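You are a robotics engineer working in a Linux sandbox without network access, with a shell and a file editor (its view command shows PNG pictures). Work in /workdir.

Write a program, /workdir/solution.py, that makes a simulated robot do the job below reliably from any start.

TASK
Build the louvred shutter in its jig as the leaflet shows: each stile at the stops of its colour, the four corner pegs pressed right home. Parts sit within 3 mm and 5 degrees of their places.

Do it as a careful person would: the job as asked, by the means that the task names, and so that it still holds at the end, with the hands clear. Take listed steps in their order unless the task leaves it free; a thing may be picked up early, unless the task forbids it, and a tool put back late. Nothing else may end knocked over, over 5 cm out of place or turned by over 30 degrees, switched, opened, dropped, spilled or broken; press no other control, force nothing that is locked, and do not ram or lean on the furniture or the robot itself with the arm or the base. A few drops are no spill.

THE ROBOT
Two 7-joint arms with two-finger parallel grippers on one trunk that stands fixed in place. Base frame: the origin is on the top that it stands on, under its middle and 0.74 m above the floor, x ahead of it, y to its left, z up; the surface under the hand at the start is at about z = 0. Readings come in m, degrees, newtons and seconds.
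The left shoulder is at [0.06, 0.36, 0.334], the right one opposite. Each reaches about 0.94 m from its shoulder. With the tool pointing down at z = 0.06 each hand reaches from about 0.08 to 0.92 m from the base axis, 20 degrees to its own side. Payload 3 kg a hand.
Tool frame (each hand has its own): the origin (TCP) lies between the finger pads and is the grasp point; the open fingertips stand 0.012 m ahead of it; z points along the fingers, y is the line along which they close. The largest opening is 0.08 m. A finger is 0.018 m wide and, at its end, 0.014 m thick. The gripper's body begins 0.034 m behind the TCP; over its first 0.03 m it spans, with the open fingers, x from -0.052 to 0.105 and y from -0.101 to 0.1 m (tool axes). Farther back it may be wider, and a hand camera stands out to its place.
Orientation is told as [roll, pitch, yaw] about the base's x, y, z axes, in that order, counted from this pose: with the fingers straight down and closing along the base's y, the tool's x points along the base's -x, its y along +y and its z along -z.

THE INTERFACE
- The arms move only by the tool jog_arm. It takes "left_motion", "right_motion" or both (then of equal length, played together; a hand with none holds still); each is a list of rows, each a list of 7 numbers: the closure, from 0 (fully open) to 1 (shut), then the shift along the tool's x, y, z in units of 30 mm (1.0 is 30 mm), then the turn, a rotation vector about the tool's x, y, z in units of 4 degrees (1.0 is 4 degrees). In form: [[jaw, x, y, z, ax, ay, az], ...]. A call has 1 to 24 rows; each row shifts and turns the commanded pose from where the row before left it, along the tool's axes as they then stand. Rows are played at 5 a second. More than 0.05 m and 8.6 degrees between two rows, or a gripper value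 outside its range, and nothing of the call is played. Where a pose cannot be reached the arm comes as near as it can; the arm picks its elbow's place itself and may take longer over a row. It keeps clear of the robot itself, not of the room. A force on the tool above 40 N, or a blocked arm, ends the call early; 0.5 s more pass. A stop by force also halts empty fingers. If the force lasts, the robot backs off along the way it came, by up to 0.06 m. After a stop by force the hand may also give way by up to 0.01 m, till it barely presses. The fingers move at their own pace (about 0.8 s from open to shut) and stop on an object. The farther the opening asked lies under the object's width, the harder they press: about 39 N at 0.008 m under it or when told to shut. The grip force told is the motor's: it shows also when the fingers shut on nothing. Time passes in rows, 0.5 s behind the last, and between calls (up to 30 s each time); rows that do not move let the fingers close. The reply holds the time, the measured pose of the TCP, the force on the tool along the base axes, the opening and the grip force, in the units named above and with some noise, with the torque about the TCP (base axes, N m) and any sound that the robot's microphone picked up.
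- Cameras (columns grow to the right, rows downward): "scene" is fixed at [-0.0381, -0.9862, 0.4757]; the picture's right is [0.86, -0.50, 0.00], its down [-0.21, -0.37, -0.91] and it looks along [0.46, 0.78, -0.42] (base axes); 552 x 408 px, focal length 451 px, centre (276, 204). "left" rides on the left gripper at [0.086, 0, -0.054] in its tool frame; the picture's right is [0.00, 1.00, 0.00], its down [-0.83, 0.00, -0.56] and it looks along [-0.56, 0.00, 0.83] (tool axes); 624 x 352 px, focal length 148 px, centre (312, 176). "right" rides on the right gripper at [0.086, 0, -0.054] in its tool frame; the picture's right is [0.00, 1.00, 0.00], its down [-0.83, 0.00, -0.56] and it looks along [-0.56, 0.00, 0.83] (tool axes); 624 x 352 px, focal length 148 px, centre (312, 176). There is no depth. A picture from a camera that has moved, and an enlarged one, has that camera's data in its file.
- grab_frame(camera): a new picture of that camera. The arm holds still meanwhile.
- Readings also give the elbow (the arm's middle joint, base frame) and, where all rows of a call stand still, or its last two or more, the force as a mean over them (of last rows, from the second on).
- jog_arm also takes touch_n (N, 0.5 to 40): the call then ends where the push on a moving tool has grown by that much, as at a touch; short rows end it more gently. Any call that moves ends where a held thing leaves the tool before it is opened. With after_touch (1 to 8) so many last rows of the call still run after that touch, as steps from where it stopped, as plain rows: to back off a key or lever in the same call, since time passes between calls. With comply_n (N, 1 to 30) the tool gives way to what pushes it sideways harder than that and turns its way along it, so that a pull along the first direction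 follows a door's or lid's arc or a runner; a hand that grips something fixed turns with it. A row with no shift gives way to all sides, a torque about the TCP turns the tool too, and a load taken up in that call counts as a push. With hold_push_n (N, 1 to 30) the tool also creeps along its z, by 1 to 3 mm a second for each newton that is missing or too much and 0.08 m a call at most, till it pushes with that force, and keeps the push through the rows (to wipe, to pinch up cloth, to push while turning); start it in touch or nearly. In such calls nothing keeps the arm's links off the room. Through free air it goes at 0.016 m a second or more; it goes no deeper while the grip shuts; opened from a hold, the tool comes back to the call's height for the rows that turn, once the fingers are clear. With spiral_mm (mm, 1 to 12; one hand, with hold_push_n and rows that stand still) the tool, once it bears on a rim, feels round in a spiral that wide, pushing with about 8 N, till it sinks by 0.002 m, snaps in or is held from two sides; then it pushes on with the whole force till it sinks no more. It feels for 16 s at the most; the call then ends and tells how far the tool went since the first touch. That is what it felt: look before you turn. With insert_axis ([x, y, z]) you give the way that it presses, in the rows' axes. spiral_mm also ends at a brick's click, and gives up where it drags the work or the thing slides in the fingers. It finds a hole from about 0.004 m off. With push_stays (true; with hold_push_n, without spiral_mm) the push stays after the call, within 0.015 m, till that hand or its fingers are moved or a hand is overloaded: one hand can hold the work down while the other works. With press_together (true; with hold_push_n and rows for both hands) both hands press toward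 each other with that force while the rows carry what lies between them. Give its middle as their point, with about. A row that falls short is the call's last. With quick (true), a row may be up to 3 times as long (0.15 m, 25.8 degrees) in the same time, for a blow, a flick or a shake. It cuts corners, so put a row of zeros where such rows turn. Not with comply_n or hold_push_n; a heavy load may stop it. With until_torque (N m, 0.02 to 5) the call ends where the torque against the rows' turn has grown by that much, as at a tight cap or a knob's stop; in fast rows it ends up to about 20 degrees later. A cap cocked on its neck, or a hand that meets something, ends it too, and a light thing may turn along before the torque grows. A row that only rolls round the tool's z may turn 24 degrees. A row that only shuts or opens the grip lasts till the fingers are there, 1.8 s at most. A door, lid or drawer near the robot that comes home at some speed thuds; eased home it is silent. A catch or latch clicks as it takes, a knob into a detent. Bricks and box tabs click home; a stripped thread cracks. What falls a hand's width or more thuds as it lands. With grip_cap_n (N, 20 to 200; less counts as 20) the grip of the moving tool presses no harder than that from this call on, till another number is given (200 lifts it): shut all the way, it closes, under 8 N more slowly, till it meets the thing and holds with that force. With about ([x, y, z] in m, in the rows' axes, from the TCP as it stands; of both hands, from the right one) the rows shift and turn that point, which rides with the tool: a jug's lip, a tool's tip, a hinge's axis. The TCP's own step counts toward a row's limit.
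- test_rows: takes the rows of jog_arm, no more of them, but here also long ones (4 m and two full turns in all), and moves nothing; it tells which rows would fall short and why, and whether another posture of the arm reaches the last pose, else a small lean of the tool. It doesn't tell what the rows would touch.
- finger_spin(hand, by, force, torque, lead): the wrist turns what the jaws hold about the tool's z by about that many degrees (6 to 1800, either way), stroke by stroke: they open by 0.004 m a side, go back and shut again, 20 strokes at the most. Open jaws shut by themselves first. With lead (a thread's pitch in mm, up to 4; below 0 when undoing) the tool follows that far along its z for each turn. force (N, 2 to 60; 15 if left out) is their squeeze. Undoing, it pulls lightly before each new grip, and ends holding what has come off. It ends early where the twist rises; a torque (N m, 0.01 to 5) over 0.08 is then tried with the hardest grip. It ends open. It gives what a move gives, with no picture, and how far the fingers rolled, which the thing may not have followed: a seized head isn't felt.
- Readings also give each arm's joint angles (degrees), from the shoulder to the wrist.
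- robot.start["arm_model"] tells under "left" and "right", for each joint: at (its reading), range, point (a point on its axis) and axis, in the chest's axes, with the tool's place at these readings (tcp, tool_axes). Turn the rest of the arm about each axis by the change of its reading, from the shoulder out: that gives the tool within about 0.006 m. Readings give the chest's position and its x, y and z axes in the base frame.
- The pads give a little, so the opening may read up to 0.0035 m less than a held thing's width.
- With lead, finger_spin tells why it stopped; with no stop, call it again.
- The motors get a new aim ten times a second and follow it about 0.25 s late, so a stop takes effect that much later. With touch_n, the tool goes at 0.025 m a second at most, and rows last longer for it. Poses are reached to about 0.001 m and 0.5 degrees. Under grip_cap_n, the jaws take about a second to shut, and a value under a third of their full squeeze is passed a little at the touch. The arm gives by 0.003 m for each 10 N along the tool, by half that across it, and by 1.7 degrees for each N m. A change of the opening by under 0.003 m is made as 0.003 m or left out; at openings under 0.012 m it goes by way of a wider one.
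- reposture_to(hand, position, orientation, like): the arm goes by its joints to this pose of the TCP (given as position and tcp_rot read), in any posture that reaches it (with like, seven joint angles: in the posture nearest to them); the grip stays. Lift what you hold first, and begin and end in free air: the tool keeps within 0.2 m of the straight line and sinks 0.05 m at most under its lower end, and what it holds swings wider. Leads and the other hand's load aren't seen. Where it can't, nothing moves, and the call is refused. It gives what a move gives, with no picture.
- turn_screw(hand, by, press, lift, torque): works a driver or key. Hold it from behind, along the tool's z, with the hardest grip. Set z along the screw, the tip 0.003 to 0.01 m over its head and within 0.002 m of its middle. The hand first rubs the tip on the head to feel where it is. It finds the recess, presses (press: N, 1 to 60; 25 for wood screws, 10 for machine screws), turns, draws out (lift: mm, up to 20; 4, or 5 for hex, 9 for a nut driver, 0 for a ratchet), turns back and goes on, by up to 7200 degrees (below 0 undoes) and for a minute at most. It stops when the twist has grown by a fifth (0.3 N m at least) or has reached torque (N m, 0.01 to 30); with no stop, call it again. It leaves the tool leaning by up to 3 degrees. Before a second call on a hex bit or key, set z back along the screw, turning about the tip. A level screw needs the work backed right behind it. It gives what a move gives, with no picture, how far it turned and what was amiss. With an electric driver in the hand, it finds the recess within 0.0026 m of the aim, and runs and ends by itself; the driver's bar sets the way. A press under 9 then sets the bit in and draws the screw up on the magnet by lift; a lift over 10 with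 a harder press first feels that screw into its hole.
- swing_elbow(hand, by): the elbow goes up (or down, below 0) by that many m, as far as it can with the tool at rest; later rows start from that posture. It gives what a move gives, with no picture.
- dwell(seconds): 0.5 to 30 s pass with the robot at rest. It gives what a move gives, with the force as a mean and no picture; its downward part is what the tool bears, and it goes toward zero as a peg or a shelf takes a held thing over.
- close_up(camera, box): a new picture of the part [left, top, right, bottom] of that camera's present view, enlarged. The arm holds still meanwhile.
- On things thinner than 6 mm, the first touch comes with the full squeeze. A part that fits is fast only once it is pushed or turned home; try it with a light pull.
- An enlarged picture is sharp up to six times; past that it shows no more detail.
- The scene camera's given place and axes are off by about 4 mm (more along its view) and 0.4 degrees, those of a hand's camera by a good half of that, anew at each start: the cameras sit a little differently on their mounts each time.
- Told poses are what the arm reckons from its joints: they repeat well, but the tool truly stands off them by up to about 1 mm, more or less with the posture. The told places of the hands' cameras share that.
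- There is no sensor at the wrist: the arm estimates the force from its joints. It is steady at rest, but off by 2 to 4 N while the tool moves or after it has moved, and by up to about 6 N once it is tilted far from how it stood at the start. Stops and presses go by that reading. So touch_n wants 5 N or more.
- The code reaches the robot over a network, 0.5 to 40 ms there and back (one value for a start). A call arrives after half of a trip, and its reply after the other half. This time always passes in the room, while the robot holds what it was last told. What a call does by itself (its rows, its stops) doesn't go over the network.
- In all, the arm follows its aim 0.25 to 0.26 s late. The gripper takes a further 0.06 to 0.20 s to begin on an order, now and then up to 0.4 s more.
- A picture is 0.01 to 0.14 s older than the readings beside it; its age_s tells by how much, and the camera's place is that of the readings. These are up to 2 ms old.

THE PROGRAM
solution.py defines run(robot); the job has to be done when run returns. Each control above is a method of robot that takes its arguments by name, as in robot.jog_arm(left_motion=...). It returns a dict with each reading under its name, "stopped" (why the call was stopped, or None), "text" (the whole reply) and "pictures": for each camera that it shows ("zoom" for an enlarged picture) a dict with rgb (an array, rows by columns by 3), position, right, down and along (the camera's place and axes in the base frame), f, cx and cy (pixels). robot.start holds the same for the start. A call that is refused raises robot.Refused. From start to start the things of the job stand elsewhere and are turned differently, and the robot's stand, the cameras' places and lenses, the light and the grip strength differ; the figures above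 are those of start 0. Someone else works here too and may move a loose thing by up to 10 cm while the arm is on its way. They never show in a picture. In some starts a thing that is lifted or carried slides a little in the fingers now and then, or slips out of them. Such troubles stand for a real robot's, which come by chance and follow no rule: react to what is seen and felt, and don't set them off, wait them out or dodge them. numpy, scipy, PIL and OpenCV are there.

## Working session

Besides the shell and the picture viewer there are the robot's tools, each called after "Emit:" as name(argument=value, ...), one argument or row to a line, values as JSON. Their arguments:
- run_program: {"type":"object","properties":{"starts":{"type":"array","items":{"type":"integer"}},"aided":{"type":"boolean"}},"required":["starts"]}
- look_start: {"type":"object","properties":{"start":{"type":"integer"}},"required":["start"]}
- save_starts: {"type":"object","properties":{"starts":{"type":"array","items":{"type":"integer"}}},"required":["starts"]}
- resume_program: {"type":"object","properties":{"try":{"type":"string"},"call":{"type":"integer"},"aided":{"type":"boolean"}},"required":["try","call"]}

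Start 0 reads:
time_s: 0.0
left_position: [0.5569, 0.058, 0.3189]
left_tcp_rot: [0.0, 0.0, 0.0]
left_force: [0.0, 0.0, 0.0]
left_wrist_torque: [0.0, 0.0, 0.0]
left_opening: 0.0799
left_grasp_force: 0.0
left_joint angles: [24.6, 6.4, 6.9, 112.4, -0.9, 61.1, 31.9]
left_elbow: [0.162, 0.302, 0.6391]
right_position: [0.4565, -0.4925, 0.3025]
right_tcp_rot: [-0.1, 0.0, -0.1]
right_force: [0.0, 0.0, 0.0]
right_wrist_torque: [0.0, 0.0, 0.0]
right_opening: 0.0799
right_grasp_force: 0.0
right_joint angles: [-19.4, -20.4, 0.9, 145.0, 0.3, 55.5, -18.6]
right_elbow: [0.0288, -0.348, 0.659]
chest position: [-0.0, -0.0, 0.3341]
chest axes: [[1.0, 0.0, 0.0], [0.0, 1.0, 0.0], [0.0, 0.0, 1.0]]
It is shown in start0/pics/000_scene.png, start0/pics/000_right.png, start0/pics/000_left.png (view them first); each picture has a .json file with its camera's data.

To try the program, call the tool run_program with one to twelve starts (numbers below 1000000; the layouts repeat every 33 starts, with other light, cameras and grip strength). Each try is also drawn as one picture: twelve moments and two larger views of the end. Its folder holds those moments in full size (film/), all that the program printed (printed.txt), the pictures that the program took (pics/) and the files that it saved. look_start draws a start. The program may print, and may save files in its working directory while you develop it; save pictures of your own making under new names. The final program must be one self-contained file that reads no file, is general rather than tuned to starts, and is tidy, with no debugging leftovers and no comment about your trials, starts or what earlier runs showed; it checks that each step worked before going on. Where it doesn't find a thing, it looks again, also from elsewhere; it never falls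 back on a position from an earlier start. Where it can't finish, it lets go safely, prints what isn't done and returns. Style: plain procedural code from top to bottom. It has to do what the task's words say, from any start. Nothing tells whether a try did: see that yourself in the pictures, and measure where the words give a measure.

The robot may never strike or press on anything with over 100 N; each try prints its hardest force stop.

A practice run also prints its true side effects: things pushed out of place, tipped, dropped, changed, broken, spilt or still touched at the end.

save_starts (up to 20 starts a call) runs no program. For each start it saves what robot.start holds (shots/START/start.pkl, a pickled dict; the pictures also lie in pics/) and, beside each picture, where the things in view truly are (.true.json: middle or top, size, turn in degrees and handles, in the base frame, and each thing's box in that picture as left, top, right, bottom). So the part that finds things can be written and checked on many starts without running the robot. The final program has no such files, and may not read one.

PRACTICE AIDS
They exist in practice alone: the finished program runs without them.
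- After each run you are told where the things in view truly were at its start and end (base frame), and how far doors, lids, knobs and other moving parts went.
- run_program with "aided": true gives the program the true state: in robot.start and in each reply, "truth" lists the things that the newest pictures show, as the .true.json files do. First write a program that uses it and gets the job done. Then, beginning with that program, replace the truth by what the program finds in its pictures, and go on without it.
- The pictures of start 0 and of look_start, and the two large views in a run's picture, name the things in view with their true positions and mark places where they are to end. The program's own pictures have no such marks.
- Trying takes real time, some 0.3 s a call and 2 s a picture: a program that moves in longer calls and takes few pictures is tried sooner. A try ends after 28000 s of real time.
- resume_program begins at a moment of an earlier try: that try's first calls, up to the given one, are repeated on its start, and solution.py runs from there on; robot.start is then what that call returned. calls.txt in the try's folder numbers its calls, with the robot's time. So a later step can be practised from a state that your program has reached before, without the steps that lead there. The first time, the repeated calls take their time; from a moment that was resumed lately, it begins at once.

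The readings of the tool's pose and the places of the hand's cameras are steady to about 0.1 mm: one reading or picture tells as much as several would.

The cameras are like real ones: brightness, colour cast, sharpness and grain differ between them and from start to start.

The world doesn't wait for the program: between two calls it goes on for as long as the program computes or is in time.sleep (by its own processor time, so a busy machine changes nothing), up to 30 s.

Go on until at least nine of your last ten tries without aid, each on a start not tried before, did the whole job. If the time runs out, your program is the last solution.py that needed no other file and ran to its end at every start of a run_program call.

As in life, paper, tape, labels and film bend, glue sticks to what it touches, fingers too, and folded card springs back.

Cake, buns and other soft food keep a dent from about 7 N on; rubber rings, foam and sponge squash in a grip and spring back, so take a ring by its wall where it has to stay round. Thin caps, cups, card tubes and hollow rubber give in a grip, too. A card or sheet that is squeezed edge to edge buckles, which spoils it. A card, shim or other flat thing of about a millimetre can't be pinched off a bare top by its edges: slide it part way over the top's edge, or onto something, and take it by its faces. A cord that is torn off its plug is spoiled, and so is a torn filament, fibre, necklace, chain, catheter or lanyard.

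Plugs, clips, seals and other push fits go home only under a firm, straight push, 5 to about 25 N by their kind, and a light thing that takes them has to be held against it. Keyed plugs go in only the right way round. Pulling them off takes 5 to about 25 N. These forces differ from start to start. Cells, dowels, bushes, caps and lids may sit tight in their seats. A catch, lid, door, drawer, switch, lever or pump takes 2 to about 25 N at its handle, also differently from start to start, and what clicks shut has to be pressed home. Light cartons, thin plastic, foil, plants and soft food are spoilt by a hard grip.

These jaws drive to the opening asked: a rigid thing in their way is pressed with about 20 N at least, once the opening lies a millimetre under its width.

```bash
cd /workdir; ls -laR . | head -50; cat start0/pics/*.json; nproc; free -g
```

```text
.:
total 16
drwxr-xr-x  4 agent agent 4096 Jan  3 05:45 .
drwxr-xr-x 22 root  root  4096 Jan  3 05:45 ..
drwxr-xr-x  2 agent agent 4096 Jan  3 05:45 pics
drwxr-xr-x  3 agent agent 4096 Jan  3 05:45 start0

./pics:
total 8
drwxr-xr-x 2 agent agent 4096 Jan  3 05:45 .
drwxr-xr-x 4 agent agent 4096 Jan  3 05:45 ..

./start0:
total 12
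drwxr-xr-x 3 agent agent 4096 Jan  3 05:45 .
drwxr-xr-x 4 agent agent 4096 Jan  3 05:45 ..
drwxr-xr-x 2 agent agent 4096 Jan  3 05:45 pics

./start0/pics:
total 960
drwxr-xr-x 2 agent agent   4096 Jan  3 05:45 .
drwxr-xr-x 3 agent agent   4096 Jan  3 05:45 ..
-rw-r--r-- 1 agent agent    195 Jan  1  1970 000_left.json
-rw-r--r-- 1 agent agent 294335 Jan  1  1970 000_left.png
-rw-r--r-- 1 agent agent    197 Jan  1  1970 000_right.json
-rw-r--r-- 1 agent agent 306496 Jan  1  1970 000_right.png
-rw-r--r-- 1 agent agent    199 Jan  1  1970 000_scene.json
-rw-r--r-- 1 agent agent 359171 Jan  1  1970 000_scene.png
{"position": [0.4721, 0.0575, 0.373], "right": [-0.0001, 1.0, 0.0005], "down": [0.8264, -0.0002, 0.5631], "along": [0.5631, 0.0006, -0.8264], "f": 148.4, "cx": 312.0, "cy": 176.0, "age_s": 0.044}{"position": [0.3712, -0.4928, 0.3574], "right": [0.0012, 1.0, 0.0002], "down": [0.8268, -0.0011, 0.5624], "along": [0.5624, -0.0005, -0.8268], "f": 148.4, "cx": 312.0, "cy": 176.0, "age_s": 0.032}{"position": [-0.0381, -0.9862, 0.4757], "right": [0.8634, -0.5046, 0.0], "down": [-0.2138, -0.3658, -0.9058], "along": [0.4571, 0.782, -0.4237], "f": 450.7, "cx": 276.0, "cy": 204.0, "age_s": 0.097}2
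               total        used        free      shared  buff/cache   available
Mem:               3           0           3           0           0           3
Swap:              0           0           0
```

View /workdir/start0/pics/000_scene.png

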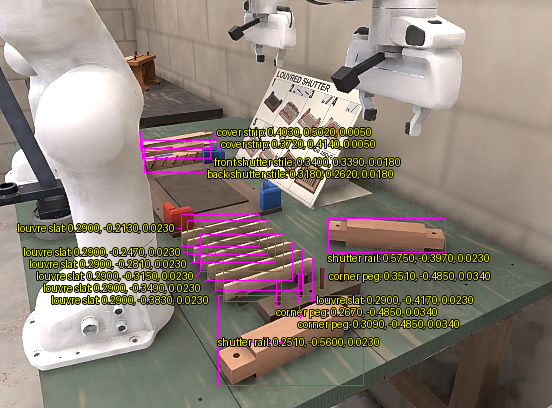

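View /workdir/start0/pics/000_right.png

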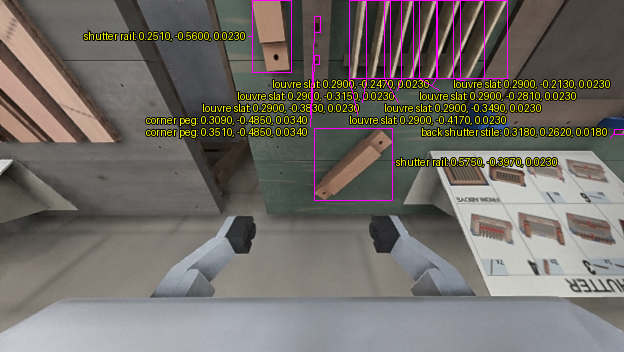

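View /workdir/start0/pics/000_left.png

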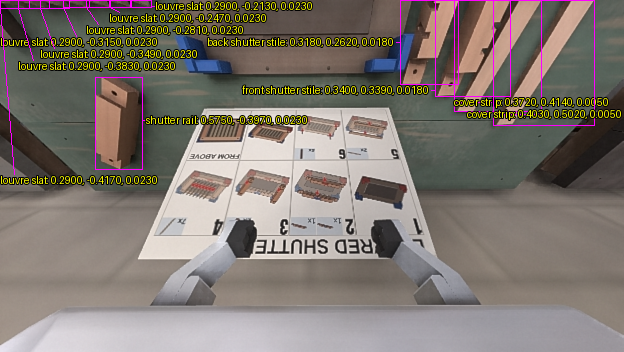

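Emit:
save_starts(
  starts=[0,1,2,3,4,5,6,7,8,9,10,11,12,13,14,15,16,17,18,19],
)

```text
shots/0: start.pkl, pics/000_scene.true.json, pics/000_right.true.json, pics/000_left.true.json
shots/1: start.pkl, pics/000_scene.true.json, pics/000_right.true.json, pics/000_left.true.json
shots/2: start.pkl, pics/000_scene.true.json, pics/000_right.true.json, pics/000_left.true.json
shots/3: start.pkl, pics/000_scene.true.json, pics/000_right.true.json, pics/000_left.true.json
shots/4: start.pkl, pics/000_scene.true.json, pics/000_right.true.json, pics/000_left.true.json
shots/5: start.pkl, pics/000_scene.true.json, pics/000_right.true.json, pics/000_left.true.json
shots/6: start.pkl, pics/000_scene.true.json, pics/000_right.true.json, pics/000_left.true.json
shots/7: start.pkl, pics/000_scene.true.json, pics/000_right.true.json, pics/000_left.true.json
shots/8: start.pkl, pics/000_scene.true.json, pics/000_right.true.json, pics/000_left.true.json
shots/9: start.pkl, pics/000_scene.true.json, pics/000_right.true.json, pics/000_left.true.json
shots/10: start.pkl, pics/000_scene.true.json, pics/000_right.true.json, pics/000_left.true.json
shots/11: start.pkl, pics/000_scene.true.json, pics/000_right.true.json, pics/000_left.true.json
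shots/12: start.pkl, pics/000_scene.true.json, pics/000_right.true.json, pics/000_left.true.json
shots/13: start.pkl, pics/000_scene.true.json, pics/000_right.true.json, pics/000_left.true.json
shots/14: start.pkl, pics/000_scene.true.json, pics/000_right.true.json, pics/000_left.true.json
shots/15: start.pkl, pics/000_scene.true.json, pics/000_right.true.json, pics/000_left.true.json
shots/16: start.pkl, pics/000_scene.true.json, pics/000_right.true.json, pics/000_left.true.json
shots/17: start.pkl, pics/000_scene.true.json, pics/000_right.true.json, pics/000_left.true.json
shots/18: start.pkl, pics/000_scene.true.json, pics/000_right.true.json, pics/000_left.true.json
shots/19: start.pkl, pics/000_scene.true.json, pics/000_right.true.json, pics/000_left.true.json
```

Emit:
look_start(
  start=1,
)

```text
time_s: 0.0
left_position: [0.5747, 0.0954, 0.2902]
left_tcp_rot: [-0.1, 0.3, -0.2]
left_force: [0.0, 0.0, 0.0]
left_wrist_torque: [0.0, 0.0, 0.0]
left_opening: 0.08
left_grasp_force: 0.1
left_joint angles: [21.6, 7.7, 5.7, 115.1, -0.7, 57.4, 27.5]
left_elbow: [0.1721, 0.3069, 0.6358]
right_position: [0.4945, -0.4736, 0.3155]
right_tcp_rot: [0.0, 0.0, 0.0]
right_force: [0.0, 0.0, 0.0]
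right_wrist_torque: [0.0, 0.0, 0.0]
right_opening: 0.08
right_grasp_force: 0.0
right_joint angles: [-15.1, -15.8, 0.4, 138.4, 0.1, 57.3, -14.8]
right_elbow: [0.054, -0.358, 0.661]
chest position: [0.0001, 0.0002, 0.334]
chest axes: [[1.0, 0.0, 0.0], [0.0, 1.0, 0.0], [0.0, 0.0, 1.0]]
pictures: runs/002_start1/pics/000_scene.png, runs/002_start1/pics/000_right.png, runs/002_start1/pics/000_left.png
```

Emit:
save_starts(
  starts=[20,21,22,23,24,25,26,27,28,29,30,31,32],
)

```text
shots/20: start.pkl, pics/000_scene.true.json, pics/000_right.true.json, pics/000_left.true.json
shots/21: start.pkl, pics/000_scene.true.json, pics/000_right.true.json, pics/000_left.true.json
shots/22: start.pkl, pics/000_scene.true.json, pics/000_right.true.json, pics/000_left.true.json
shots/23: start.pkl, pics/000_scene.true.json, pics/000_right.true.json, pics/000_left.true.json
shots/24: start.pkl, pics/000_scene.true.json, pics/000_right.true.json, pics/000_left.true.json
shots/25: start.pkl, pics/000_scene.true.json, pics/000_right.true.json, pics/000_left.true.json
shots/26: start.pkl, pics/000_scene.true.json, pics/000_right.true.json, pics/000_left.true.json
shots/27: start.pkl, pics/000_scene.true.json, pics/000_right.true.json, pics/000_left.true.json
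shots/28: start.pkl, pics/000_scene.true.json, pics/000_right.true.json, pics/000_left.true.json
shots/29: start.pkl, pics/000_scene.true.json, pics/000_right.true.json, pics/000_left.true.json
shots/30: start.pkl, pics/000_scene.true.json, pics/000_right.true.json, pics/000_left.true.json
shots/31: start.pkl, pics/000_scene.true.json, pics/000_right.true.json, pics/000_left.true.json
shots/32: start.pkl, pics/000_scene.true.json, pics/000_right.true.json, pics/000_left.true.json
```

```bash
cd /workdir; cat shots/0/pics/000_scene.true.json; echo; cat shots/0/pics/000_left.true.json; python3 -c "
import pickle
d=pickle.load(open('shots/0/start.pkl','rb'))
for k,v in d.items():
    if k!='pictures': print(k,v)
for k,v in d['pictures'].items(): print(k,{a:(b if a!='rgb' else b.shape) for a,b in v.items()})
"; python3 -V; pip list 2>/dev/null
```

```text
{"time_s": 0.0, "things": [{"name": "front shutter stile", "centre": [0.34, 0.339, 0.018], "size": [0.34, 0.036, 0.035], "yaw": 2.0, "tilt": 0, "foot_top_z": [0.0, 0.035], "box": [142, 140, 210, 158]}, {"name": "cover strip", "centre": [0.372, 0.414, 0.005], "size": [0.34, 0.036, 0.01], "yaw": -3.0, "tilt": 0, "foot_top_z": [0.0, 0.01], "box": [141, 140, 217, 151]}, {"name": "shutter rail", "centre": [0.575, -0.397, 0.023], "size": [0.04, 0.23, 0.045], "yaw": 51.0, "tilt": 0, "foot_top_z": [0.0, 0.045], "box": [328, 218, 445, 252]}, {"name": "back shutter stile", "centre": [0.318, 0.262, 0.018], "size": [0.34, 0.036, 0.035], "yaw": 0.0, "tilt": 0, "foot_top_z": [0.0, 0.035], "box": [144, 148, 203, 172]}, {"name": "cover strip", "centre": [0.403, 0.502, 0.005], "size": [0.34, 0.036, 0.01], "yaw": 5.0, "tilt": 0, "foot_top_z": [0.0, 0.01], "box": [140, 131, 213, 148]}, {"name": "shutter rail", "centre": [0.251, -0.56, 0.023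], "size": [0.04, 0.23, 0.045], "yaw": 94.0, "tilt": 0, "foot_top_z": [0.0, 0.045], "box": [218, 295, 363, 385]}, {"name": "louvre slat", "centre": [0.29, -0.213, 0.023], "size": [0.006, 0.174, 0.03], "yaw": -90.0, "tilt": 0, "foot_top_z": [0.008, 0.038], "box": [181, 214, 259, 246]}, {"name": "louvre slat", "centre": [0.29, -0.247, 0.023], "size": [0.006, 0.174, 0.03], "yaw": -90.0, "tilt": 0, "foot_top_z": [0.008, 0.038], "box": [187, 220, 267, 254]}, {"name": "louvre slat", "centre": [0.29, -0.281, 0.023], "size": [0.006, 0.174, 0.03], "yaw": -90.0, "tilt": 0, "foot_top_z": [0.008, 0.038], "box": [193, 227, 275, 262]}, {"name": "louvre slat", "centre": [0.29, -0.315, 0.023], "size": [0.006, 0.174, 0.03], "yaw": -90.0, "tilt": 0, "foot_top_z": [0.008, 0.038], "box": [200, 234, 283, 271]}, {"name": "louvre slat", "centre": [0.29, -0.349, 0.023], "size": [0.006, 0.174, 0.03], "yaw": -90.0, "tilt": 0, "foot_top_z": [0.008, 0.038], "box": [207, 241, 292, 280]}, {"name": "louvre slat", "centre": [0.29, -0.383, 0.023], "size": [0.006, 0.174, 0.03], "yaw": -90.0, "tilt": 0, "foot_top_z": [0.008, 0.038], "box": [215, 249, 302, 290]}, {"name": "louvre slat", "centre": [0.29, -0.417, 0.023], "size": [0.006, 0.174, 0.03], "yaw": -90.0, "tilt": 0, "foot_top_z": [0.008, 0.038], "box": [223, 257, 312, 301]}, {"name": "corner peg", "centre": [0.267, -0.485, 0.034], "size": [0.008, 0.008, 0.06], "yaw": -90.0, "tilt": 0, "foot_top_z": [0.004, 0.064], "box": [276, 281, 281, 305]}, {"name": "corner peg", "centre": [0.309, -0.485, 0.034], "size": [0.008, 0.008, 0.06], "yaw": -90.0, "tilt": 0, "foot_top_z": [0.004, 0.064], "box": [298, 274, 303, 297]}, {"name": "corner peg", "centre": [0.351, -0.485, 0.034], "size": [0.008, 0.008, 0.06], "yaw": -90.0, "tilt": 0, "foot_top_z": [0.004, 0.064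], "box": [319, 267, 325, 289]}]}
{"time_s": 0.0, "things": [{"name": "front shutter stile", "centre": [0.34, 0.339, 0.018], "size": [0.34, 0.036, 0.035], "yaw": 2.0, "tilt": 0, "foot_top_z": [0.0, 0.035], "box": [435, 0, 510, 96]}, {"name": "cover strip", "centre": [0.372, 0.414, 0.005], "size": [0.34, 0.036, 0.01], "yaw": -3.0, "tilt": 0, "foot_top_z": [0.0, 0.01], "box": [454, 0, 541, 111]}, {"name": "shutter rail", "centre": [0.575, -0.397, 0.023], "size": [0.04, 0.23, 0.045], "yaw": 51.0, "tilt": 0, "foot_top_z": [0.0, 0.045], "box": [95, 77, 142, 169]}, {"name": "back shutter stile", "centre": [0.318, 0.262, 0.018], "size": [0.34, 0.036, 0.035], "yaw": 0.0, "tilt": 0, "foot_top_z": [0.0, 0.035], "box": [400, 0, 458, 84]}, {"name": "cover strip", "centre": [0.403, 0.502, 0.005], "size": [0.34, 0.036, 0.01], "yaw": 5.0, "tilt": 0, "foot_top_z": [0.0, 0.01], "box": [493, 0, 594, 125]}, {"name": "shutter rail", "centre": [0.251, -0.56, 0.023], "size": [0.04, 0.23, 0.045], "yaw": 94.0, "tilt": 0, "foot_top_z": [0.0, 0.045]}, {"name": "louvre slat", "centre": [0.29, -0.213, 0.023], "size": [0.006, 0.174, 0.03], "yaw": -90.0, "tilt": 0, "foot_top_z": [0.008, 0.038], "box": [131, 0, 151, 7]}, {"name": "louvre slat", "centre": [0.29, -0.247, 0.023], "size": [0.006, 0.174, 0.03], "yaw": -90.0, "tilt": 0, "foot_top_z": [0.008, 0.038], "box": [109, 0, 130, 7]}, {"name": "louvre slat", "centre": [0.29, -0.281, 0.023], "size": [0.006, 0.174, 0.03], "yaw": -90.0, "tilt": 0, "foot_top_z": [0.008, 0.038], "box": [86, 0, 110, 7]}, {"name": "louvre slat", "centre": [0.29, -0.315, 0.023], "size": [0.006, 0.174, 0.03], "yaw": -90.0, "tilt": 0, "foot_top_z": [0.008, 0.038], "box": [63, 0, 89, 7]}, {"name": "louvre slat", "centre": [0.29, -0.349, 0.023], "size": [0.006, 0.174, 0.03], "yaw":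 -90.0, "tilt": 0, "foot_top_z": [0.008, 0.038], "box": [40, 0, 69, 8]}, {"name": "louvre slat", "centre": [0.29, -0.383, 0.023], "size": [0.006, 0.174, 0.03], "yaw": -90.0, "tilt": 0, "foot_top_z": [0.008, 0.038], "box": [18, 0, 49, 8]}, {"name": "louvre slat", "centre": [0.29, -0.417, 0.023], "size": [0.006, 0.174, 0.03], "yaw": -90.0, "tilt": 0, "foot_top_z": [0.008, 0.038], "box": [0, 0, 29, 8]}, {"name": "corner peg", "centre": [0.267, -0.485, 0.034], "size": [0.008, 0.008, 0.06], "yaw": -90.0, "tilt": 0, "foot_top_z": [0.004, 0.064]}, {"name": "corner peg", "centre": [0.309, -0.485, 0.034], "size": [0.008, 0.008, 0.06], "yaw": -90.0, "tilt": 0, "foot_top_z": [0.004, 0.064]}, {"name": "corner peg", "centre": [0.351, -0.485, 0.034], "size": [0.008, 0.008, 0.06], "yaw": -90.0, "tilt": 0, "foot_top_z": [0.004, 0.064]}]}stopped None
text time_s: 0.0
left_position: [0.5569, 0.058, 0.3189]
left_tcp_rot: [0.0, 0.0, 0.0]
left_force: [0.0, 0.0, 0.0]
left_wrist_torque: [0.0, 0.0, 0.0]
left_opening: 0.0799
left_grasp_force: 0.0
left_joint angles: [24.6, 6.4, 6.9, 112.4, -0.9, 61.1, 31.9]
left_elbow: [0.162, 0.302, 0.6391]
right_position: [0.4565, -0.4925, 0.3025]
right_tcp_rot: [-0.1, 0.0, -0.1]
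right_force: [0.0, 0.0, 0.0]
right_wrist_torque: [0.0, 0.0, 0.0]
right_opening: 0.0799
right_grasp_force: 0.0
right_joint angles: [-19.4, -20.4, 0.9, 145.0, 0.3, 55.5, -18.6]
right_elbow: [0.0288, -0.348, 0.659]
chest position: [-0.0, -0.0, 0.3341]
chest axes: [[1.0, 0.0, 0.0], [0.0, 1.0, 0.0], [0.0, 0.0, 1.0]]
time_s 0.0
left_position [0.5569, 0.058, 0.3189]
left_tcp_rot [0.0, 0.0, 0.0]
left_force [0.0, 0.0, 0.0]
left_wrist_torque [0.0, 0.0, 0.0]
left_opening 0.0799
left_grasp_force 0.0
left_joint angles [24.6, 6.4, 6.9, 112.4, -0.9, 61.1, 31.9]
left_elbow [0.162, 0.302, 0.6391]
right_position [0.4565, -0.4925, 0.3025]
right_tcp_rot [-0.1, 0.0, -0.1]
right_force [0.0, 0.0, 0.0]
right_wrist_torque [0.0, 0.0, 0.0]
right_opening 0.0799
right_grasp_force 0.0
right_joint angles [-19.4, -20.4, 0.9, 145.0, 0.3, 55.5, -18.6]
right_elbow [0.0288, -0.348, 0.659]
chest position [-0.0, -0.0, 0.3341]
chest axes [[1.0, 0.0, 0.0], [0.0, 1.0, 0.0], [0.0, 0.0, 1.0]]
arm_model {'left': {'at': [24.63, 6.45, 6.89, 112.44, -0.89, 61.12, 31.89], 'range': [[-164.0, 164.0], [-99.0, 99.0], [-164.0, 164.0], [6.0, 174.0], [-164.0, 164.0], [-33.0, 179.0], [-209.0, 119.0]], 'point': [[0.06, 0.36, 0.0], [0.06, 0.36, 0.0], [0.0922, 0.3452, 0.314], [0.1621, 0.3023, 0.3048], [0.4821, 0.1046, 0.1919], [0.4821, 0.1046, 0.1919], [0.5569, 0.058, 0.085]], 'axis': [[0.0, 0.0, -1.0], [0.4167, 0.909, 0.0], [-0.102, 0.0468, -0.9937], [0.5221, 0.8528, -0.0135], [-0.7437, 0.4629, 0.4823], [0.5285, 0.8489, 0.0001], [-0.0007, 0.0004, 1.0]], 'slides': [False, False, False, False, False, False, False], 'tcp': [0.557, 0.058, -0.015], 'tool_axes': [[-1.0, 0.0002, -0.0007], [0.0002, 1.0, -0.0004], [0.0007, -0.0004, -1.0]]}, 'right': {'at': [-19.37, -20.44, 0.87, 144.96, 0.3, 55.46, -18.62], 'range': [[-164.0, 164.0], [-99.0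, 99.0], [-164.0, 164.0], [6.0, 174.0], [-164.0, 164.0], [-33.0, 179.0], [-209.0, 119.0]], 'point': [[0.06, -0.36, 0.0], [0.06, -0.36, 0.0], [-0.0441, -0.3234, 0.2961], [0.0292, -0.3478, 0.3249], [0.3732, -0.4642, 0.1753], [0.3732, -0.4642, 0.1753], [0.4566, -0.4925, 0.0684]], 'axis': [[0.0, 0.0, 1.0], [0.3317, 0.9434, 0.0], [-0.3295, 0.1159, 0.937], [0.3182, 0.948, -0.0053], [0.7802, -0.2651, -0.5666], [0.321, 0.9471, -0.001], [0.0001, -0.0011, -1.0]], 'slides': [False, False, False, False, False, False, False], 'tcp': [0.4566, -0.4926, -0.0316], 'tool_axes': [[-1.0, 0.0019, -0.0001], [0.0019, 1.0, -0.0011], [0.0001, -0.0011, -1.0]]}}
scene {'position': array([-0.0381, -0.9862,  0.4757]), 'right': array([ 0.8634, -0.5046,  0.    ]), 'down': array([-0.2138, -0.3658, -0.9058]), 'along': array([ 0.4571,  0.782 , -0.4237]), 'f': 450.7, 'cx': 276.0, 'cy': 204.0, 'age_s': 0.097, 'rgb': (408, 552, 3)}
right {'position': array([ 0.3712, -0.4928,  0.3574]), 'right': array([1.2e-03, 1.0e+00, 2.0e-04]), 'down': array([ 0.8268, -0.0011,  0.5624]), 'along': array([ 5.624e-01, -5.000e-04, -8.268e-01]), 'f': 148.4, 'cx': 312.0, 'cy': 176.0, 'age_s': 0.032, 'rgb': (352, 624, 3)}
left {'position': array([0.4721, 0.0575, 0.373 ]), 'right': array([-1.e-04,  1.e+00,  5.e-04]), 'down': array([ 8.264e-01, -2.000e-04,  5.631e-01]), 'along': array([ 5.631e-01,  6.000e-04, -8.264e-01]), 'f': 148.4, 'cx': 312.0, 'cy': 176.0, 'age_s': 0.044, 'rgb': (352, 624, 3)}
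Python 3.13.15
```

View /workdir/runs/002_start1/pics/000_scene.png

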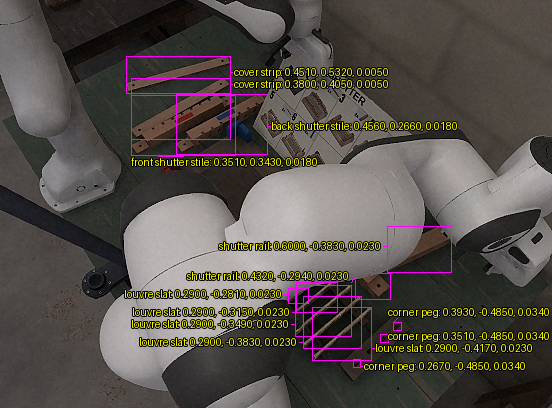

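```bash
cd /workdir; mkdir -p dev v; cat > dev/mont.py <<'E'
import pickle,cv2,numpy as np,json,glob
for cam in ['scene','left','right']:
  for part in range(3):
    ims=[]
    for s in range(part*12,min(33,part*12+12)):
        d=pickle.load(open(f'shots/{s}/start.pkl','rb'))
        im=d['pictures'][cam]['rgb'][:,:,::-1].copy()
        if cam=='scene': print(s,im.shape,d['pictures'][cam]['position'],d['pictures'][cam]['f'],d['pictures']['left']['f'],d['pictures']['right']['f'],d['pictures']['left']['rgb'].shape,d['left_position'],d['right_position'],d['chest position'])
        im=cv2.resize(im,(480,355) if cam=='scene' else (624,352))
        cv2.putText(im,str(s),(5,25),0,0.8,(0,255,255),2)
        ims.append(im)
    while len(ims)<12: ims.append(ims[0]*0)
    n=4 if cam=='scene' else 3
    cv2.imwrite(f'v/m_{cam}{part}.jpg',np.vstack([np.hstack(ims[i:i+n]) for i in range(0,12,n)]))
E
python3 dev/mont.py
cat > dev/tr.py <<'E'
import json
for s in range(33):
    T={}
    for c in ['scene','left','right']:
        for t in json.load(open(f'shots/{s}/pics/000_{c}.true.json'))['things']:
            T[(t['name'],tuple(t['centre']))]=t
    print('---',s)
    sl=[k[1] for k in sorted(T) if 'slat' in k[0]]; pg=[k[1] for k in sorted(T) if 'peg' in k[0]]
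    print(' slats',len(sl),sl[0] if sl else 0,sl[-1] if sl else 0,set((tuple(T[k]['size']),T[k]['yaw']) for k in T if 'slat' in k[0]),'pegs',[p[:2] for p in pg])
    print('  '+'; '.join(f"{k[0].replace('shutter ','')[:5]} {k[1][0]},{k[1][1]} {T[k]['yaw']:.0f}" for k in sorted(T) if 'slat' not in k[0] and 'peg' not in k[0]), set(tuple(T[k]['size']) for k in T if 'slat' not in k[0] and 'peg' not in k[0])-{(0.34, 0.036, 0.035),(0.34, 0.036, 0.01),(0.04, 0.23, 0.045)})
E
python3 dev/tr.py
```

```text
0 (408, 552, 3) [-0.0381 -0.9862  0.4757] 450.7 148.4 148.4 (352, 624, 3) [0.5569, 0.058, 0.3189] [0.4565, -0.4925, 0.3025] [-0.0, -0.0, 0.3341]
1 (408, 552, 3) [ 0.0275 -0.5039  1.0357] 433.3 148.4 148.4 (352, 624, 3) [0.5747, 0.0954, 0.2902] [0.4945, -0.4736, 0.3155] [0.0001, 0.0002, 0.334]
2 (408, 552, 3) [-0.0153  0.0186  1.2341] 560.5 148.4 148.4 (352, 624, 3) [0.5549, 0.0734, 0.3344] [0.4239, -0.3458, 0.3109] [-0.0002, -0.0001, 0.334]
3 (408, 552, 3) [-0.0653 -0.8958  0.5659] 517.2 148.4 148.4 (352, 624, 3) [0.5199, -0.0028, 0.2988] [0.4007, -0.404, 0.3104] [-0.0001, 0.0, 0.3342]
4 (408, 552, 3) [-0.133   0.0201  1.2178] 560.5 148.4 148.4 (352, 624, 3) [0.4851, 0.0097, 0.3023] [0.4471, -0.4952, 0.3556] [0.0001, -0.0001, 0.3341]
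5 (408, 552, 3) [ 0.0631 -0.1064  1.2097] 538.3 148.4 148.4 (352, 624, 3) [0.5632, 0.0222, 0.3641] [0.4799, -0.437, 0.3635] [0.0001, -0.0001, 0.334]
6 (408, 552, 3) [ 0.0604 -0.1267  1.2248] 560.5 148.4 148.4 (352, 624, 3) [0.6178, 0.0256, 0.3607] [0.4643, -0.4852, 0.3216] [0.0, 0.0001, 0.334]
7 (408, 552, 3) [-0.0597 -0.9031  0.3725] 547.8 148.4 148.4 (352, 624, 3) [0.4847, -0.0132, 0.2768] [0.405, -0.3966, 0.3695] [-0.0, -0.0001, 0.3341]
8 (408, 552, 3) [-0.06   -0.6998  1.3071] 560.5 148.4 148.4 (352, 624, 3) [0.5794, -0.0056, 0.3613] [0.4765, -0.474, 0.2985] [0.0, -0.0001, 0.334]
9 (408, 552, 3) [-0.0363 -0.0485  1.1318] 498.8 148.4 148.4 (352, 624, 3) [0.5164, 0.0268, 0.3389] [0.4957, -0.4851, 0.2866] [-0.0002, 0.0, 0.334]
10 (408, 552, 3) [-0.0614  0.0732  1.1921] 560.5 148.4 148.4 (352, 624, 3) [0.6369, 0.0346, 0.3022] [0.414, -0.3608, 0.2959] [0.0001, 0.0002, 0.334]
11 (408, 552, 3) [0.0312 1.0497 0.3763] 485.2 148.4 148.4 (352, 624, 3) [0.4846, 0.0175, 0.3378] [0.5099, -0.4431, 0.3037] [0.0, -0.0001, 0.3339]
12 (408, 552, 3) [ 0.0088 -0.0513  1.1384] 515.3 148.4 148.4 (352, 624, 3) [0.5559, 0.0684, 0.3191] [0.4287, -0.385, 0.2978] [0.0, -0.0, 0.3339]
13 (408, 552, 3) [-0.5702  1.1354  1.363 ] 560.5 148.4 148.4 (352, 624, 3) [0.5932, 0.0049, 0.3634] [0.5066, -0.4067, 0.3346] [0.0001, -0.0002, 0.334]
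14 (408, 552, 3) [-0.0169 -0.0055  1.1431] 560.5 148.4 148.4 (352, 624, 3) [0.5793, 0.0038, 0.2821] [0.4481, -0.3355, 0.3023] [-0.0001, -0.0002, 0.3339]
15 (408, 552, 3) [ 0.0185 -0.9111  0.4882] 493.6 148.4 148.4 (352, 624, 3) [0.6744, 0.0495, 0.2761] [0.4244, -0.446, 0.3489] [0.0001, -0.0, 0.3339]
16 (408, 552, 3) [ 0.0655 -0.0159  1.2176] 560.5 148.4 148.4 (352, 624, 3) [0.6241, -0.0045, 0.3135] [0.4429, -0.3958, 0.3278] [0.0, 0.0001, 0.3339]
17 (408, 552, 3) [-0.5181 -1.43    0.741 ] 560.5 148.4 148.4 (352, 624, 3) [0.5186, 0.0905, 0.3253] [0.4745, -0.3902, 0.28] [-0.0, 0.0002, 0.3339]
18 (408, 552, 3) [ 0.0093 -0.1312  1.2144] 555.0 148.4 148.4 (352, 624, 3) [0.5701, 0.0833, 0.2612] [0.4473, -0.4899, 0.3355] [-0.0, 0.0, 0.3339]
19 (408, 552, 3) [-0.0688 -0.7425  0.7218] 453.9 148.4 148.4 (352, 624, 3) [0.6168, -0.028, 0.2797] [0.3936, -0.4282, 0.3431] [-0.0001, 0.0001, 0.3339]
20 (408, 552, 3) [-0.7974  1.8777  0.7828] 560.5 148.4 148.4 (352, 624, 3) [0.6374, 0.0241, 0.306] [0.469, -0.3902, 0.3297] [0.0001, -0.0001, 0.334]
21 (408, 552, 3) [ 0.0104 -0.7091  0.8495] 560.5 148.4 148.4 (352, 624, 3) [0.6051, 0.0324, 0.3497] [0.4939, -0.3856, 0.2705] [0.0001, 0.0002, 0.3339]
22 (408, 552, 3) [-0.3265  1.2145  1.4472] 560.5 148.4 148.4 (352, 624, 3) [0.5567, 0.057, 0.3098] [0.4695, -0.4805, 0.2803] [-0.0001, -0.0, 0.3341]
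23 (408, 552, 3) [-0.4606 -1.2257  1.3622] 560.5 148.4 148.4 (352, 624, 3) [0.5578, 0.0425, 0.3225] [0.5068, -0.3914, 0.3462] [0.0001, -0.0, 0.3341]
24 (408, 552, 3) [-0.0274 -0.1125  1.158 ] 530.7 148.4 148.4 (352, 624, 3) [0.5583, 0.0434, 0.3124] [0.4399, -0.4069, 0.301] [0.0001, 0.0, 0.3341]
25 (408, 552, 3) [-0.2993  0.881   1.0903] 507.7 148.4 148.4 (352, 624, 3) [0.5449, -0.0173, 0.2992] [0.6943, -0.3597, 0.2995] [0.0001, 0.0001, 0.3341]
26 (408, 552, 3) [ 0.0408 -0.7794  0.7188] 435.1 148.4 148.4 (352, 624, 3) [0.533, 0.0152, 0.309] [0.5036, -0.4554, 0.2654] [0.0001, -0.0001, 0.334]
27 (408, 552, 3) [-0.0229 -0.8024  0.7086] 441.5 148.4 148.4 (352, 624, 3) [0.6523, -0.0022, 0.2612] [0.4401, -0.3459, 0.3169] [-0.0001, 0.0001, 0.3341]
28 (408, 552, 3) [ 0.1428 -0.9326  0.4192] 480.0 148.4 148.4 (352, 624, 3) [0.4851, 0.0166, 0.3578] [0.491, -0.4581, 0.2868] [-0.0001, 0.0, 0.3338]
29 (408, 552, 3) [-0.0742  0.0116  1.1912] 560.5 148.4 148.4 (352, 624, 3) [0.6086, 0.0754, 0.2864] [0.4875, -0.4622, 0.2695] [-0.0001, -0.0, 0.3339]
30 (408, 552, 3) [ 0.0427 -0.0593  1.2023] 512.1 148.4 148.4 (352, 624, 3) [0.5537, 0.084, 0.3481] [0.4597, -0.429, 0.3177] [-0.0001, -0.0002, 0.3339]
31 (408, 552, 3) [-0.7459  1.9419  0.7295] 560.5 148.4 148.4 (352, 624, 3) [0.5813, 0.0805, 0.3237] [0.37, -0.3609, 0.3235] [-0.0, -0.0001, 0.3342]
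32 (408, 552, 3) [-0.4953  1.1059  1.4596] 560.5 148.4 148.4 (352, 624, 3) [0.5183, 0.0023, 0.3568] [0.5011, -0.4815, 0.2728] [0.0, -0.0001, 0.334]
--- 0
 slats 7 (0.29, -0.417, 0.023) (0.29, -0.213, 0.023) {((0.006, 0.174, 0.03), -90.0)} pegs [(0.267, -0.485), (0.309, -0.485), (0.351, -0.485)]
  back  0.318,0.262 0; cover 0.372,0.414 -3; cover 0.403,0.502 5; front 0.34,0.339 2; rail 0.251,-0.56 94; rail 0.575,-0.397 51 set()
--- 1
 slats 7 (0.29, -0.417, 0.023) (0.29, -0.213, 0.023) {((0.006, 0.174, 0.03), -90.0)} pegs [(0.267, -0.485), (0.351, -0.485), (0.393, -0.485)]
  back  0.456,0.266 -3; cover 0.38,0.405 0; cover 0.451,0.532 -17; front 0.351,0.343 -3; rail 0.432,-0.294 0; rail 0.6,-0.383 -103 set()
--- 2
 slats 7 (0.29, -0.417, 0.023) (0.29, -0.213, 0.023) {((0.006, 0.174, 0.03), -90.0)} pegs [(0.267, -0.485), (0.309, -0.485), (0.351, -0.485)]
  back  0.333,0.281 3; cover 0.368,0.427 1; cover 0.482,0.565 -171; front 0.387,0.352 -3; rail 0.449,-0.308 -7; rail 0.571,-0.347 -18 set()
--- 3
 slats 7 (0.29, -0.417, 0.023) (0.29, -0.213, 0.023) {((0.006, 0.174, 0.03), -90.0)} pegs [(0.267, -0.485), (0.309, -0.485), (0.351, -0.485)]
  back  0.314,0.25 0; cover 0.303,0.393 0; cover 0.498,0.49 177; front 0.386,0.335 1; rail 0.422,-0.335 175; rail 0.567,-0.333 40 set()
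--- 4
 slats 7 (0.29, -0.417, 0.023) (0.29, -0.213, 0.023) {((0.006, 0.174, 0.03), -90.0)} pegs [(0.267, -0.485), (0.309, -0.485), (0.351, -0.485)]
  back  0.276,0.262 -2; cover 0.339,0.406 1; cover 0.414,0.49 -173; front 0.314,0.344 2; rail 0.351,-0.571 112; rail 0.448,-0.335 -2 set()
--- 5
 slats 7 (0.29, -0.417, 0.023) (0.29, -0.213, 0.023) {((0.006, 0.174, 0.03), -90.0)} pegs [(0.267, -0.485), (0.309, -0.485), (0.351, -0.485)]
  back  0.346,0.252 3; cover 0.207,0.56 170; cover 0.474,0.467 -1; front 0.37,0.345 0; rail 0.432,-0.28 7; rail 0.551,-0.287 -3 set()
--- 6
 slats 7 (0.29, -0.417, 0.023) (0.29, -0.213, 0.023) {((0.006, 0.174, 0.03), -90.0)} pegs [(0.267, -0.485), (0.309, -0.485), (0.351, -0.485)]
  back  0.331,0.253 4; cover 0.241,0.545 170; cover 0.49,0.434 3; front 0.438,0.335 -3; rail 0.524,-0.453 -11; rail 0.532,-0.241 -107 set()
--- 7
 slats 7 (0.29, -0.417, 0.023) (0.29, -0.213, 0.023) {((0.006, 0.174, 0.03), -90.0)} pegs [(0.267, -0.485), (0.309, -0.485), (0.351, -0.485)]
  back  0.334,0.264 2; cover 0.284,0.5 1; cover 0.351,0.412 0; front 0.437,0.349 0; rail 0.454,-0.34 3; rail 0.595,-0.334 -29 set()
--- 8
 slats 7 (0.29, -0.417, 0.023) (0.29, -0.213, 0.023) {((0.006, 0.174, 0.03), -90.0)} pegs [(0.267, -0.485), (0.309, -0.485), (0.351, -0.485)]
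  back  0.324,0.259 4; cover 0.387,0.495 172; cover 0.415,0.411 0; front 0.316,0.348 -1; rail 0.453,-0.309 -5; rail 0.569,-0.295 -157 set()
--- 9
 slats 7 (0.29, -0.417, 0.023) (0.29, -0.213, 0.023) {((0.006, 0.174, 0.03), -90.0)} pegs [(0.267, -0.485), (0.309, -0.485), (0.351, -0.485)]
  back  0.332,0.275 -4; cover 0.346,0.508 9; cover 0.37,0.415 0; front 0.395,0.354 -2; rail 0.42,-0.301 -4; rail 0.612,-0.286 -24 set()
--- 10
 slats 7 (0.29, -0.417, 0.023) (0.29, -0.213, 0.023) {((0.006, 0.174, 0.03), -90.0)} pegs [(0.267, -0.485), (0.309, -0.485), (0.351, -0.485), (0.393, -0.485)]
  back  0.47,0.279 0; cover 0.397,0.413 -1; front 0.342,0.354 1; rail 0.391,-0.581 105; rail 0.487,-0.282 0 set()
--- 11
 slats 7 (0.29, -0.417, 0.023) (0.29, -0.213, 0.023) {((0.006, 0.174, 0.03), -90.0)} pegs [(0.267, -0.485), (0.309, -0.485), (0.351, -0.485)]
  back  0.402,0.291 9; cover 0.402,0.577 173; cover 0.483,0.436 -2; front 0.363,0.376 0; rail 0.435,-0.33 1; rail 0.6,-0.309 -68 set()
--- 12
 slats 7 (0.29, -0.417, 0.023) (0.29, -0.213, 0.023) {((0.006, 0.174, 0.03), -90.0)} pegs [(0.267, -0.485), (0.309, -0.485), (0.351, -0.485)]
  back  0.357,0.276 3; cover 0.321,0.497 2; cover 0.37,0.415 0; front 0.385,0.347 -3; rail 0.459,-0.325 -1; rail 0.575,-0.291 -27 set()
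--- 13
 slats 7 (0.29, -0.417, 0.023) (0.29, -0.213, 0.023) {((0.006, 0.174, 0.03), -90.0)} pegs [(0.351, -0.485), (0.393, -0.485)]
  back  0.303,0.249 4; cover 0.403,0.455 -2; cover 0.413,0.547 -11; front 0.334,0.337 0; leafl 0.656,0.101 -91; rail 0.518,-0.219 76; rail 0.533,-0.464 -157 {(0.42, 0.193, 0.265)}
--- 14
 slats 7 (0.29, -0.417, 0.023) (0.29, -0.213, 0.023) {((0.006, 0.174, 0.03), -90.0)} pegs [(0.267, -0.485), (0.309, -0.485), (0.351, -0.485)]
  back  0.33,0.259 6; cover 0.325,0.499 -180; cover 0.331,0.421 -2; front 0.37,0.345 -175; rail 0.436,-0.339 -4; rail 0.551,-0.337 -20 set()
--- 15
 slats 7 (0.29, -0.417, 0.023) (0.29, -0.213, 0.023) {((0.006, 0.174, 0.03), -90.0)} pegs [(0.267, -0.485), (0.309, -0.485), (0.351, -0.485)]
  back  0.37,0.258 2; cover 0.384,0.43 -1; cover 0.417,0.553 -18; front 0.405,0.34 1; rail 0.424,-0.328 -4; rail 0.505,-0.202 -173 set()
--- 16
 slats 7 (0.29, -0.417, 0.023) (0.29, -0.213, 0.023) {((0.006, 0.174, 0.03), -90.0)} pegs [(0.267, -0.485), (0.309, -0.485), (0.351, -0.485)]
  back  0.343,0.275 2; cover 0.336,0.412 -4; cover 0.395,0.528 167; front 0.37,0.338 -1; rail 0.497,-0.073 2; rail 0.503,-0.325 -14 set()
--- 17
 slats 7 (0.29, -0.417, 0.023) (0.29, -0.213, 0.023) {((0.006, 0.174, 0.03), -90.0)} pegs [(0.267, -0.485), (0.309, -0.485), (0.351, -0.485)]
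  back  0.37,0.268 1; cover 0.315,0.435 1; cover 0.465,0.574 -19; front 0.349,0.361 -179; rail 0.424,-0.287 -3; rail 0.617,-0.308 105 set()
--- 18
 slats 7 (0.29, -0.417, 0.023) (0.29, -0.213, 0.023) {((0.006, 0.174, 0.03), -90.0)} pegs [(0.267, -0.485), (0.309, -0.485), (0.351, -0.485)]
  back  0.345,0.261 -4; cover 0.322,0.428 -5; cover 0.402,0.563 174; front 0.405,0.335 -1; rail 0.427,-0.304 1; rail 0.514,-0.305 -1 set()
--- 19
 slats 7 (0.29, -0.417, 0.023) (0.29, -0.213, 0.023) {((0.006, 0.174, 0.03), -90.0)} pegs [(0.267, -0.485), (0.309, -0.485), (0.351, -0.485)]
  back  0.282,0.25 -2; cover 0.303,0.425 1; cover 0.441,0.543 22; front 0.378,0.339 1; rail 0.433,-0.309 -1; rail 0.694,-0.347 160 set()
--- 20
 slats 7 (0.29, -0.417, 0.023) (0.29, -0.213, 0.023) {((0.006, 0.174, 0.03), -90.0)} pegs [(0.309, -0.485), (0.351, -0.485), (0.393, -0.485)]
  back  0.37,0.275 0; cover 0.315,0.495 8; cover 0.364,0.416 0; front 0.378,0.337 -1; rail 0.431,-0.316 5; rail 0.577,-0.353 40 set()
--- 21
 slats 7 (0.29, -0.417, 0.023) (0.29, -0.213, 0.023) {((0.006, 0.174, 0.03), -90.0)} pegs [(0.267, -0.485), (0.309, -0.485), (0.351, -0.485)]
  back  0.371,0.25 2; cover 0.394,0.524 -14; cover 0.408,0.405 -1; front 0.39,0.341 2; rail 0.438,-0.285 -5; rail 0.627,-0.31 179 set()
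--- 22
 slats 7 (0.29, -0.417, 0.023) (0.29, -0.213, 0.023) {((0.006, 0.174, 0.03), -90.0)} pegs [(0.309, -0.485), (0.351, -0.485)]
  back  0.333,0.265 -2; cover 0.252,0.571 -22; cover 0.421,0.413 -8; front 0.308,0.335 1; leafl 0.656,0.014 -90; rail 0.39,-0.58 75; rail 0.565,-0.361 -127 {(0.42, 0.193, 0.265)}
--- 23
 slats 7 (0.29, -0.417, 0.023) (0.29, -0.213, 0.023) {((0.006, 0.174, 0.03), -90.0)} pegs [(0.267, -0.485), (0.351, -0.485), (0.393, -0.485)]
  back  0.284,0.255 -179; cover 0.336,0.533 -170; cover 0.365,0.434 0; front 0.37,0.342 -4; rail 0.365,-0.557 -101; rail 0.419,-0.282 -1 set()
--- 24
 slats 7 (0.29, -0.417, 0.023) (0.29, -0.213, 0.023) {((0.006, 0.174, 0.03), -90.0)} pegs [(0.267, -0.485), (0.309, -0.485), (0.351, -0.485)]
  back  0.302,0.258 7; cover 0.303,0.512 0; cover 0.384,0.425 0; front 0.337,0.349 0; rail 0.511,-0.433 -10; rail 0.638,-0.354 161 set()
--- 25
 slats 7 (0.29, -0.417, 0.023) (0.29, -0.213, 0.023) {((0.006, 0.174, 0.03), -90.0)} pegs [(0.393, -0.485)]
  back  0.271,0.269 -5; cover 0.239,0.522 172; cover 0.295,0.432 -4; front 0.38,0.351 1; leafl 0.654,0.085 -90; rail 0.427,-0.293 6; rail 0.642,-0.282 48 {(0.42, 0.193, 0.265)}
--- 26
 slats 7 (0.29, -0.417, 0.023) (0.29, -0.213, 0.023) {((0.006, 0.174, 0.03), -90.0)} pegs [(0.267, -0.485), (0.309, -0.485), (0.351, -0.485)]
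  back  0.34,0.261 1; cover 0.295,0.506 -9; cover 0.382,0.424 -1; front 0.305,0.346 5; rail 0.425,-0.288 4; rail 0.585,-0.398 118 set()
--- 27
 slats 7 (0.29, -0.417, 0.023) (0.29, -0.213, 0.023) {((0.006, 0.174, 0.03), -90.0)} pegs [(0.267, -0.485), (0.309, -0.485), (0.351, -0.485)]
  back  0.358,0.253 -1; cover 0.403,0.416 0; cover 0.409,0.551 -156; front 0.461,0.348 4; rail 0.425,-0.285 -6; rail 0.537,-0.298 -5 set()
--- 28
 slats 7 (0.29, -0.417, 0.023) (0.29, -0.213, 0.023) {((0.006, 0.174, 0.03), -90.0)} pegs [(0.267, -0.485), (0.309, -0.485), (0.351, -0.485)]
  back  0.327,0.268 4; cover 0.319,0.409 -3; cover 0.372,0.553 29; front 0.399,0.34 -2; rail 0.443,-0.315 174; rail 0.66,-0.317 -22 set()
--- 29
 slats 7 (0.29, -0.417, 0.023) (0.29, -0.213, 0.023) {((0.006, 0.174, 0.03), -90.0)} pegs [(0.267, -0.485), (0.309, -0.485), (0.351, -0.485)]
  back  0.298,0.251 -176; cover 0.292,0.455 -21; cover 0.405,0.574 -177; front 0.347,0.328 0; rail 0.439,-0.338 -3; rail 0.551,-0.352 -173 set()
--- 30
 slats 7 (0.29, -0.417, 0.023) (0.29, -0.213, 0.023) {((0.006, 0.174, 0.03), -90.0)} pegs [(0.267, -0.485), (0.309, -0.485), (0.351, -0.485)]
  back  0.363,0.271 6; cover 0.319,0.533 159; cover 0.333,0.413 3; front 0.323,0.347 -1; rail 0.44,-0.296 14; rail 0.545,-0.344 -169 set()
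--- 31
 slats 7 (0.29, -0.417, 0.023) (0.29, -0.213, 0.023) {((0.006, 0.174, 0.03), -90.0)} pegs [(0.267, -0.485), (0.309, -0.485), (0.351, -0.485)]
  back  0.403,0.275 3; cover 0.371,0.413 -1; cover 0.381,0.515 7; front 0.408,0.339 0; rail 0.421,-0.319 4; rail 0.646,-0.442 24 set()
--- 32
 slats 7 (0.29, -0.417, 0.023) (0.29, -0.213, 0.023) {((0.006, 0.174, 0.03), -90.0)} pegs [(0.351, -0.485), (0.393, -0.485)]
  back  0.319,0.25 -1; cover 0.357,0.41 0; cover 0.537,0.525 159; front 0.387,0.341 -4; leafl 0.654,0.05 -90; rail 0.476,-0.27 164; rail 0.643,-0.318 25 {(0.42, 0.193, 0.265)}
```

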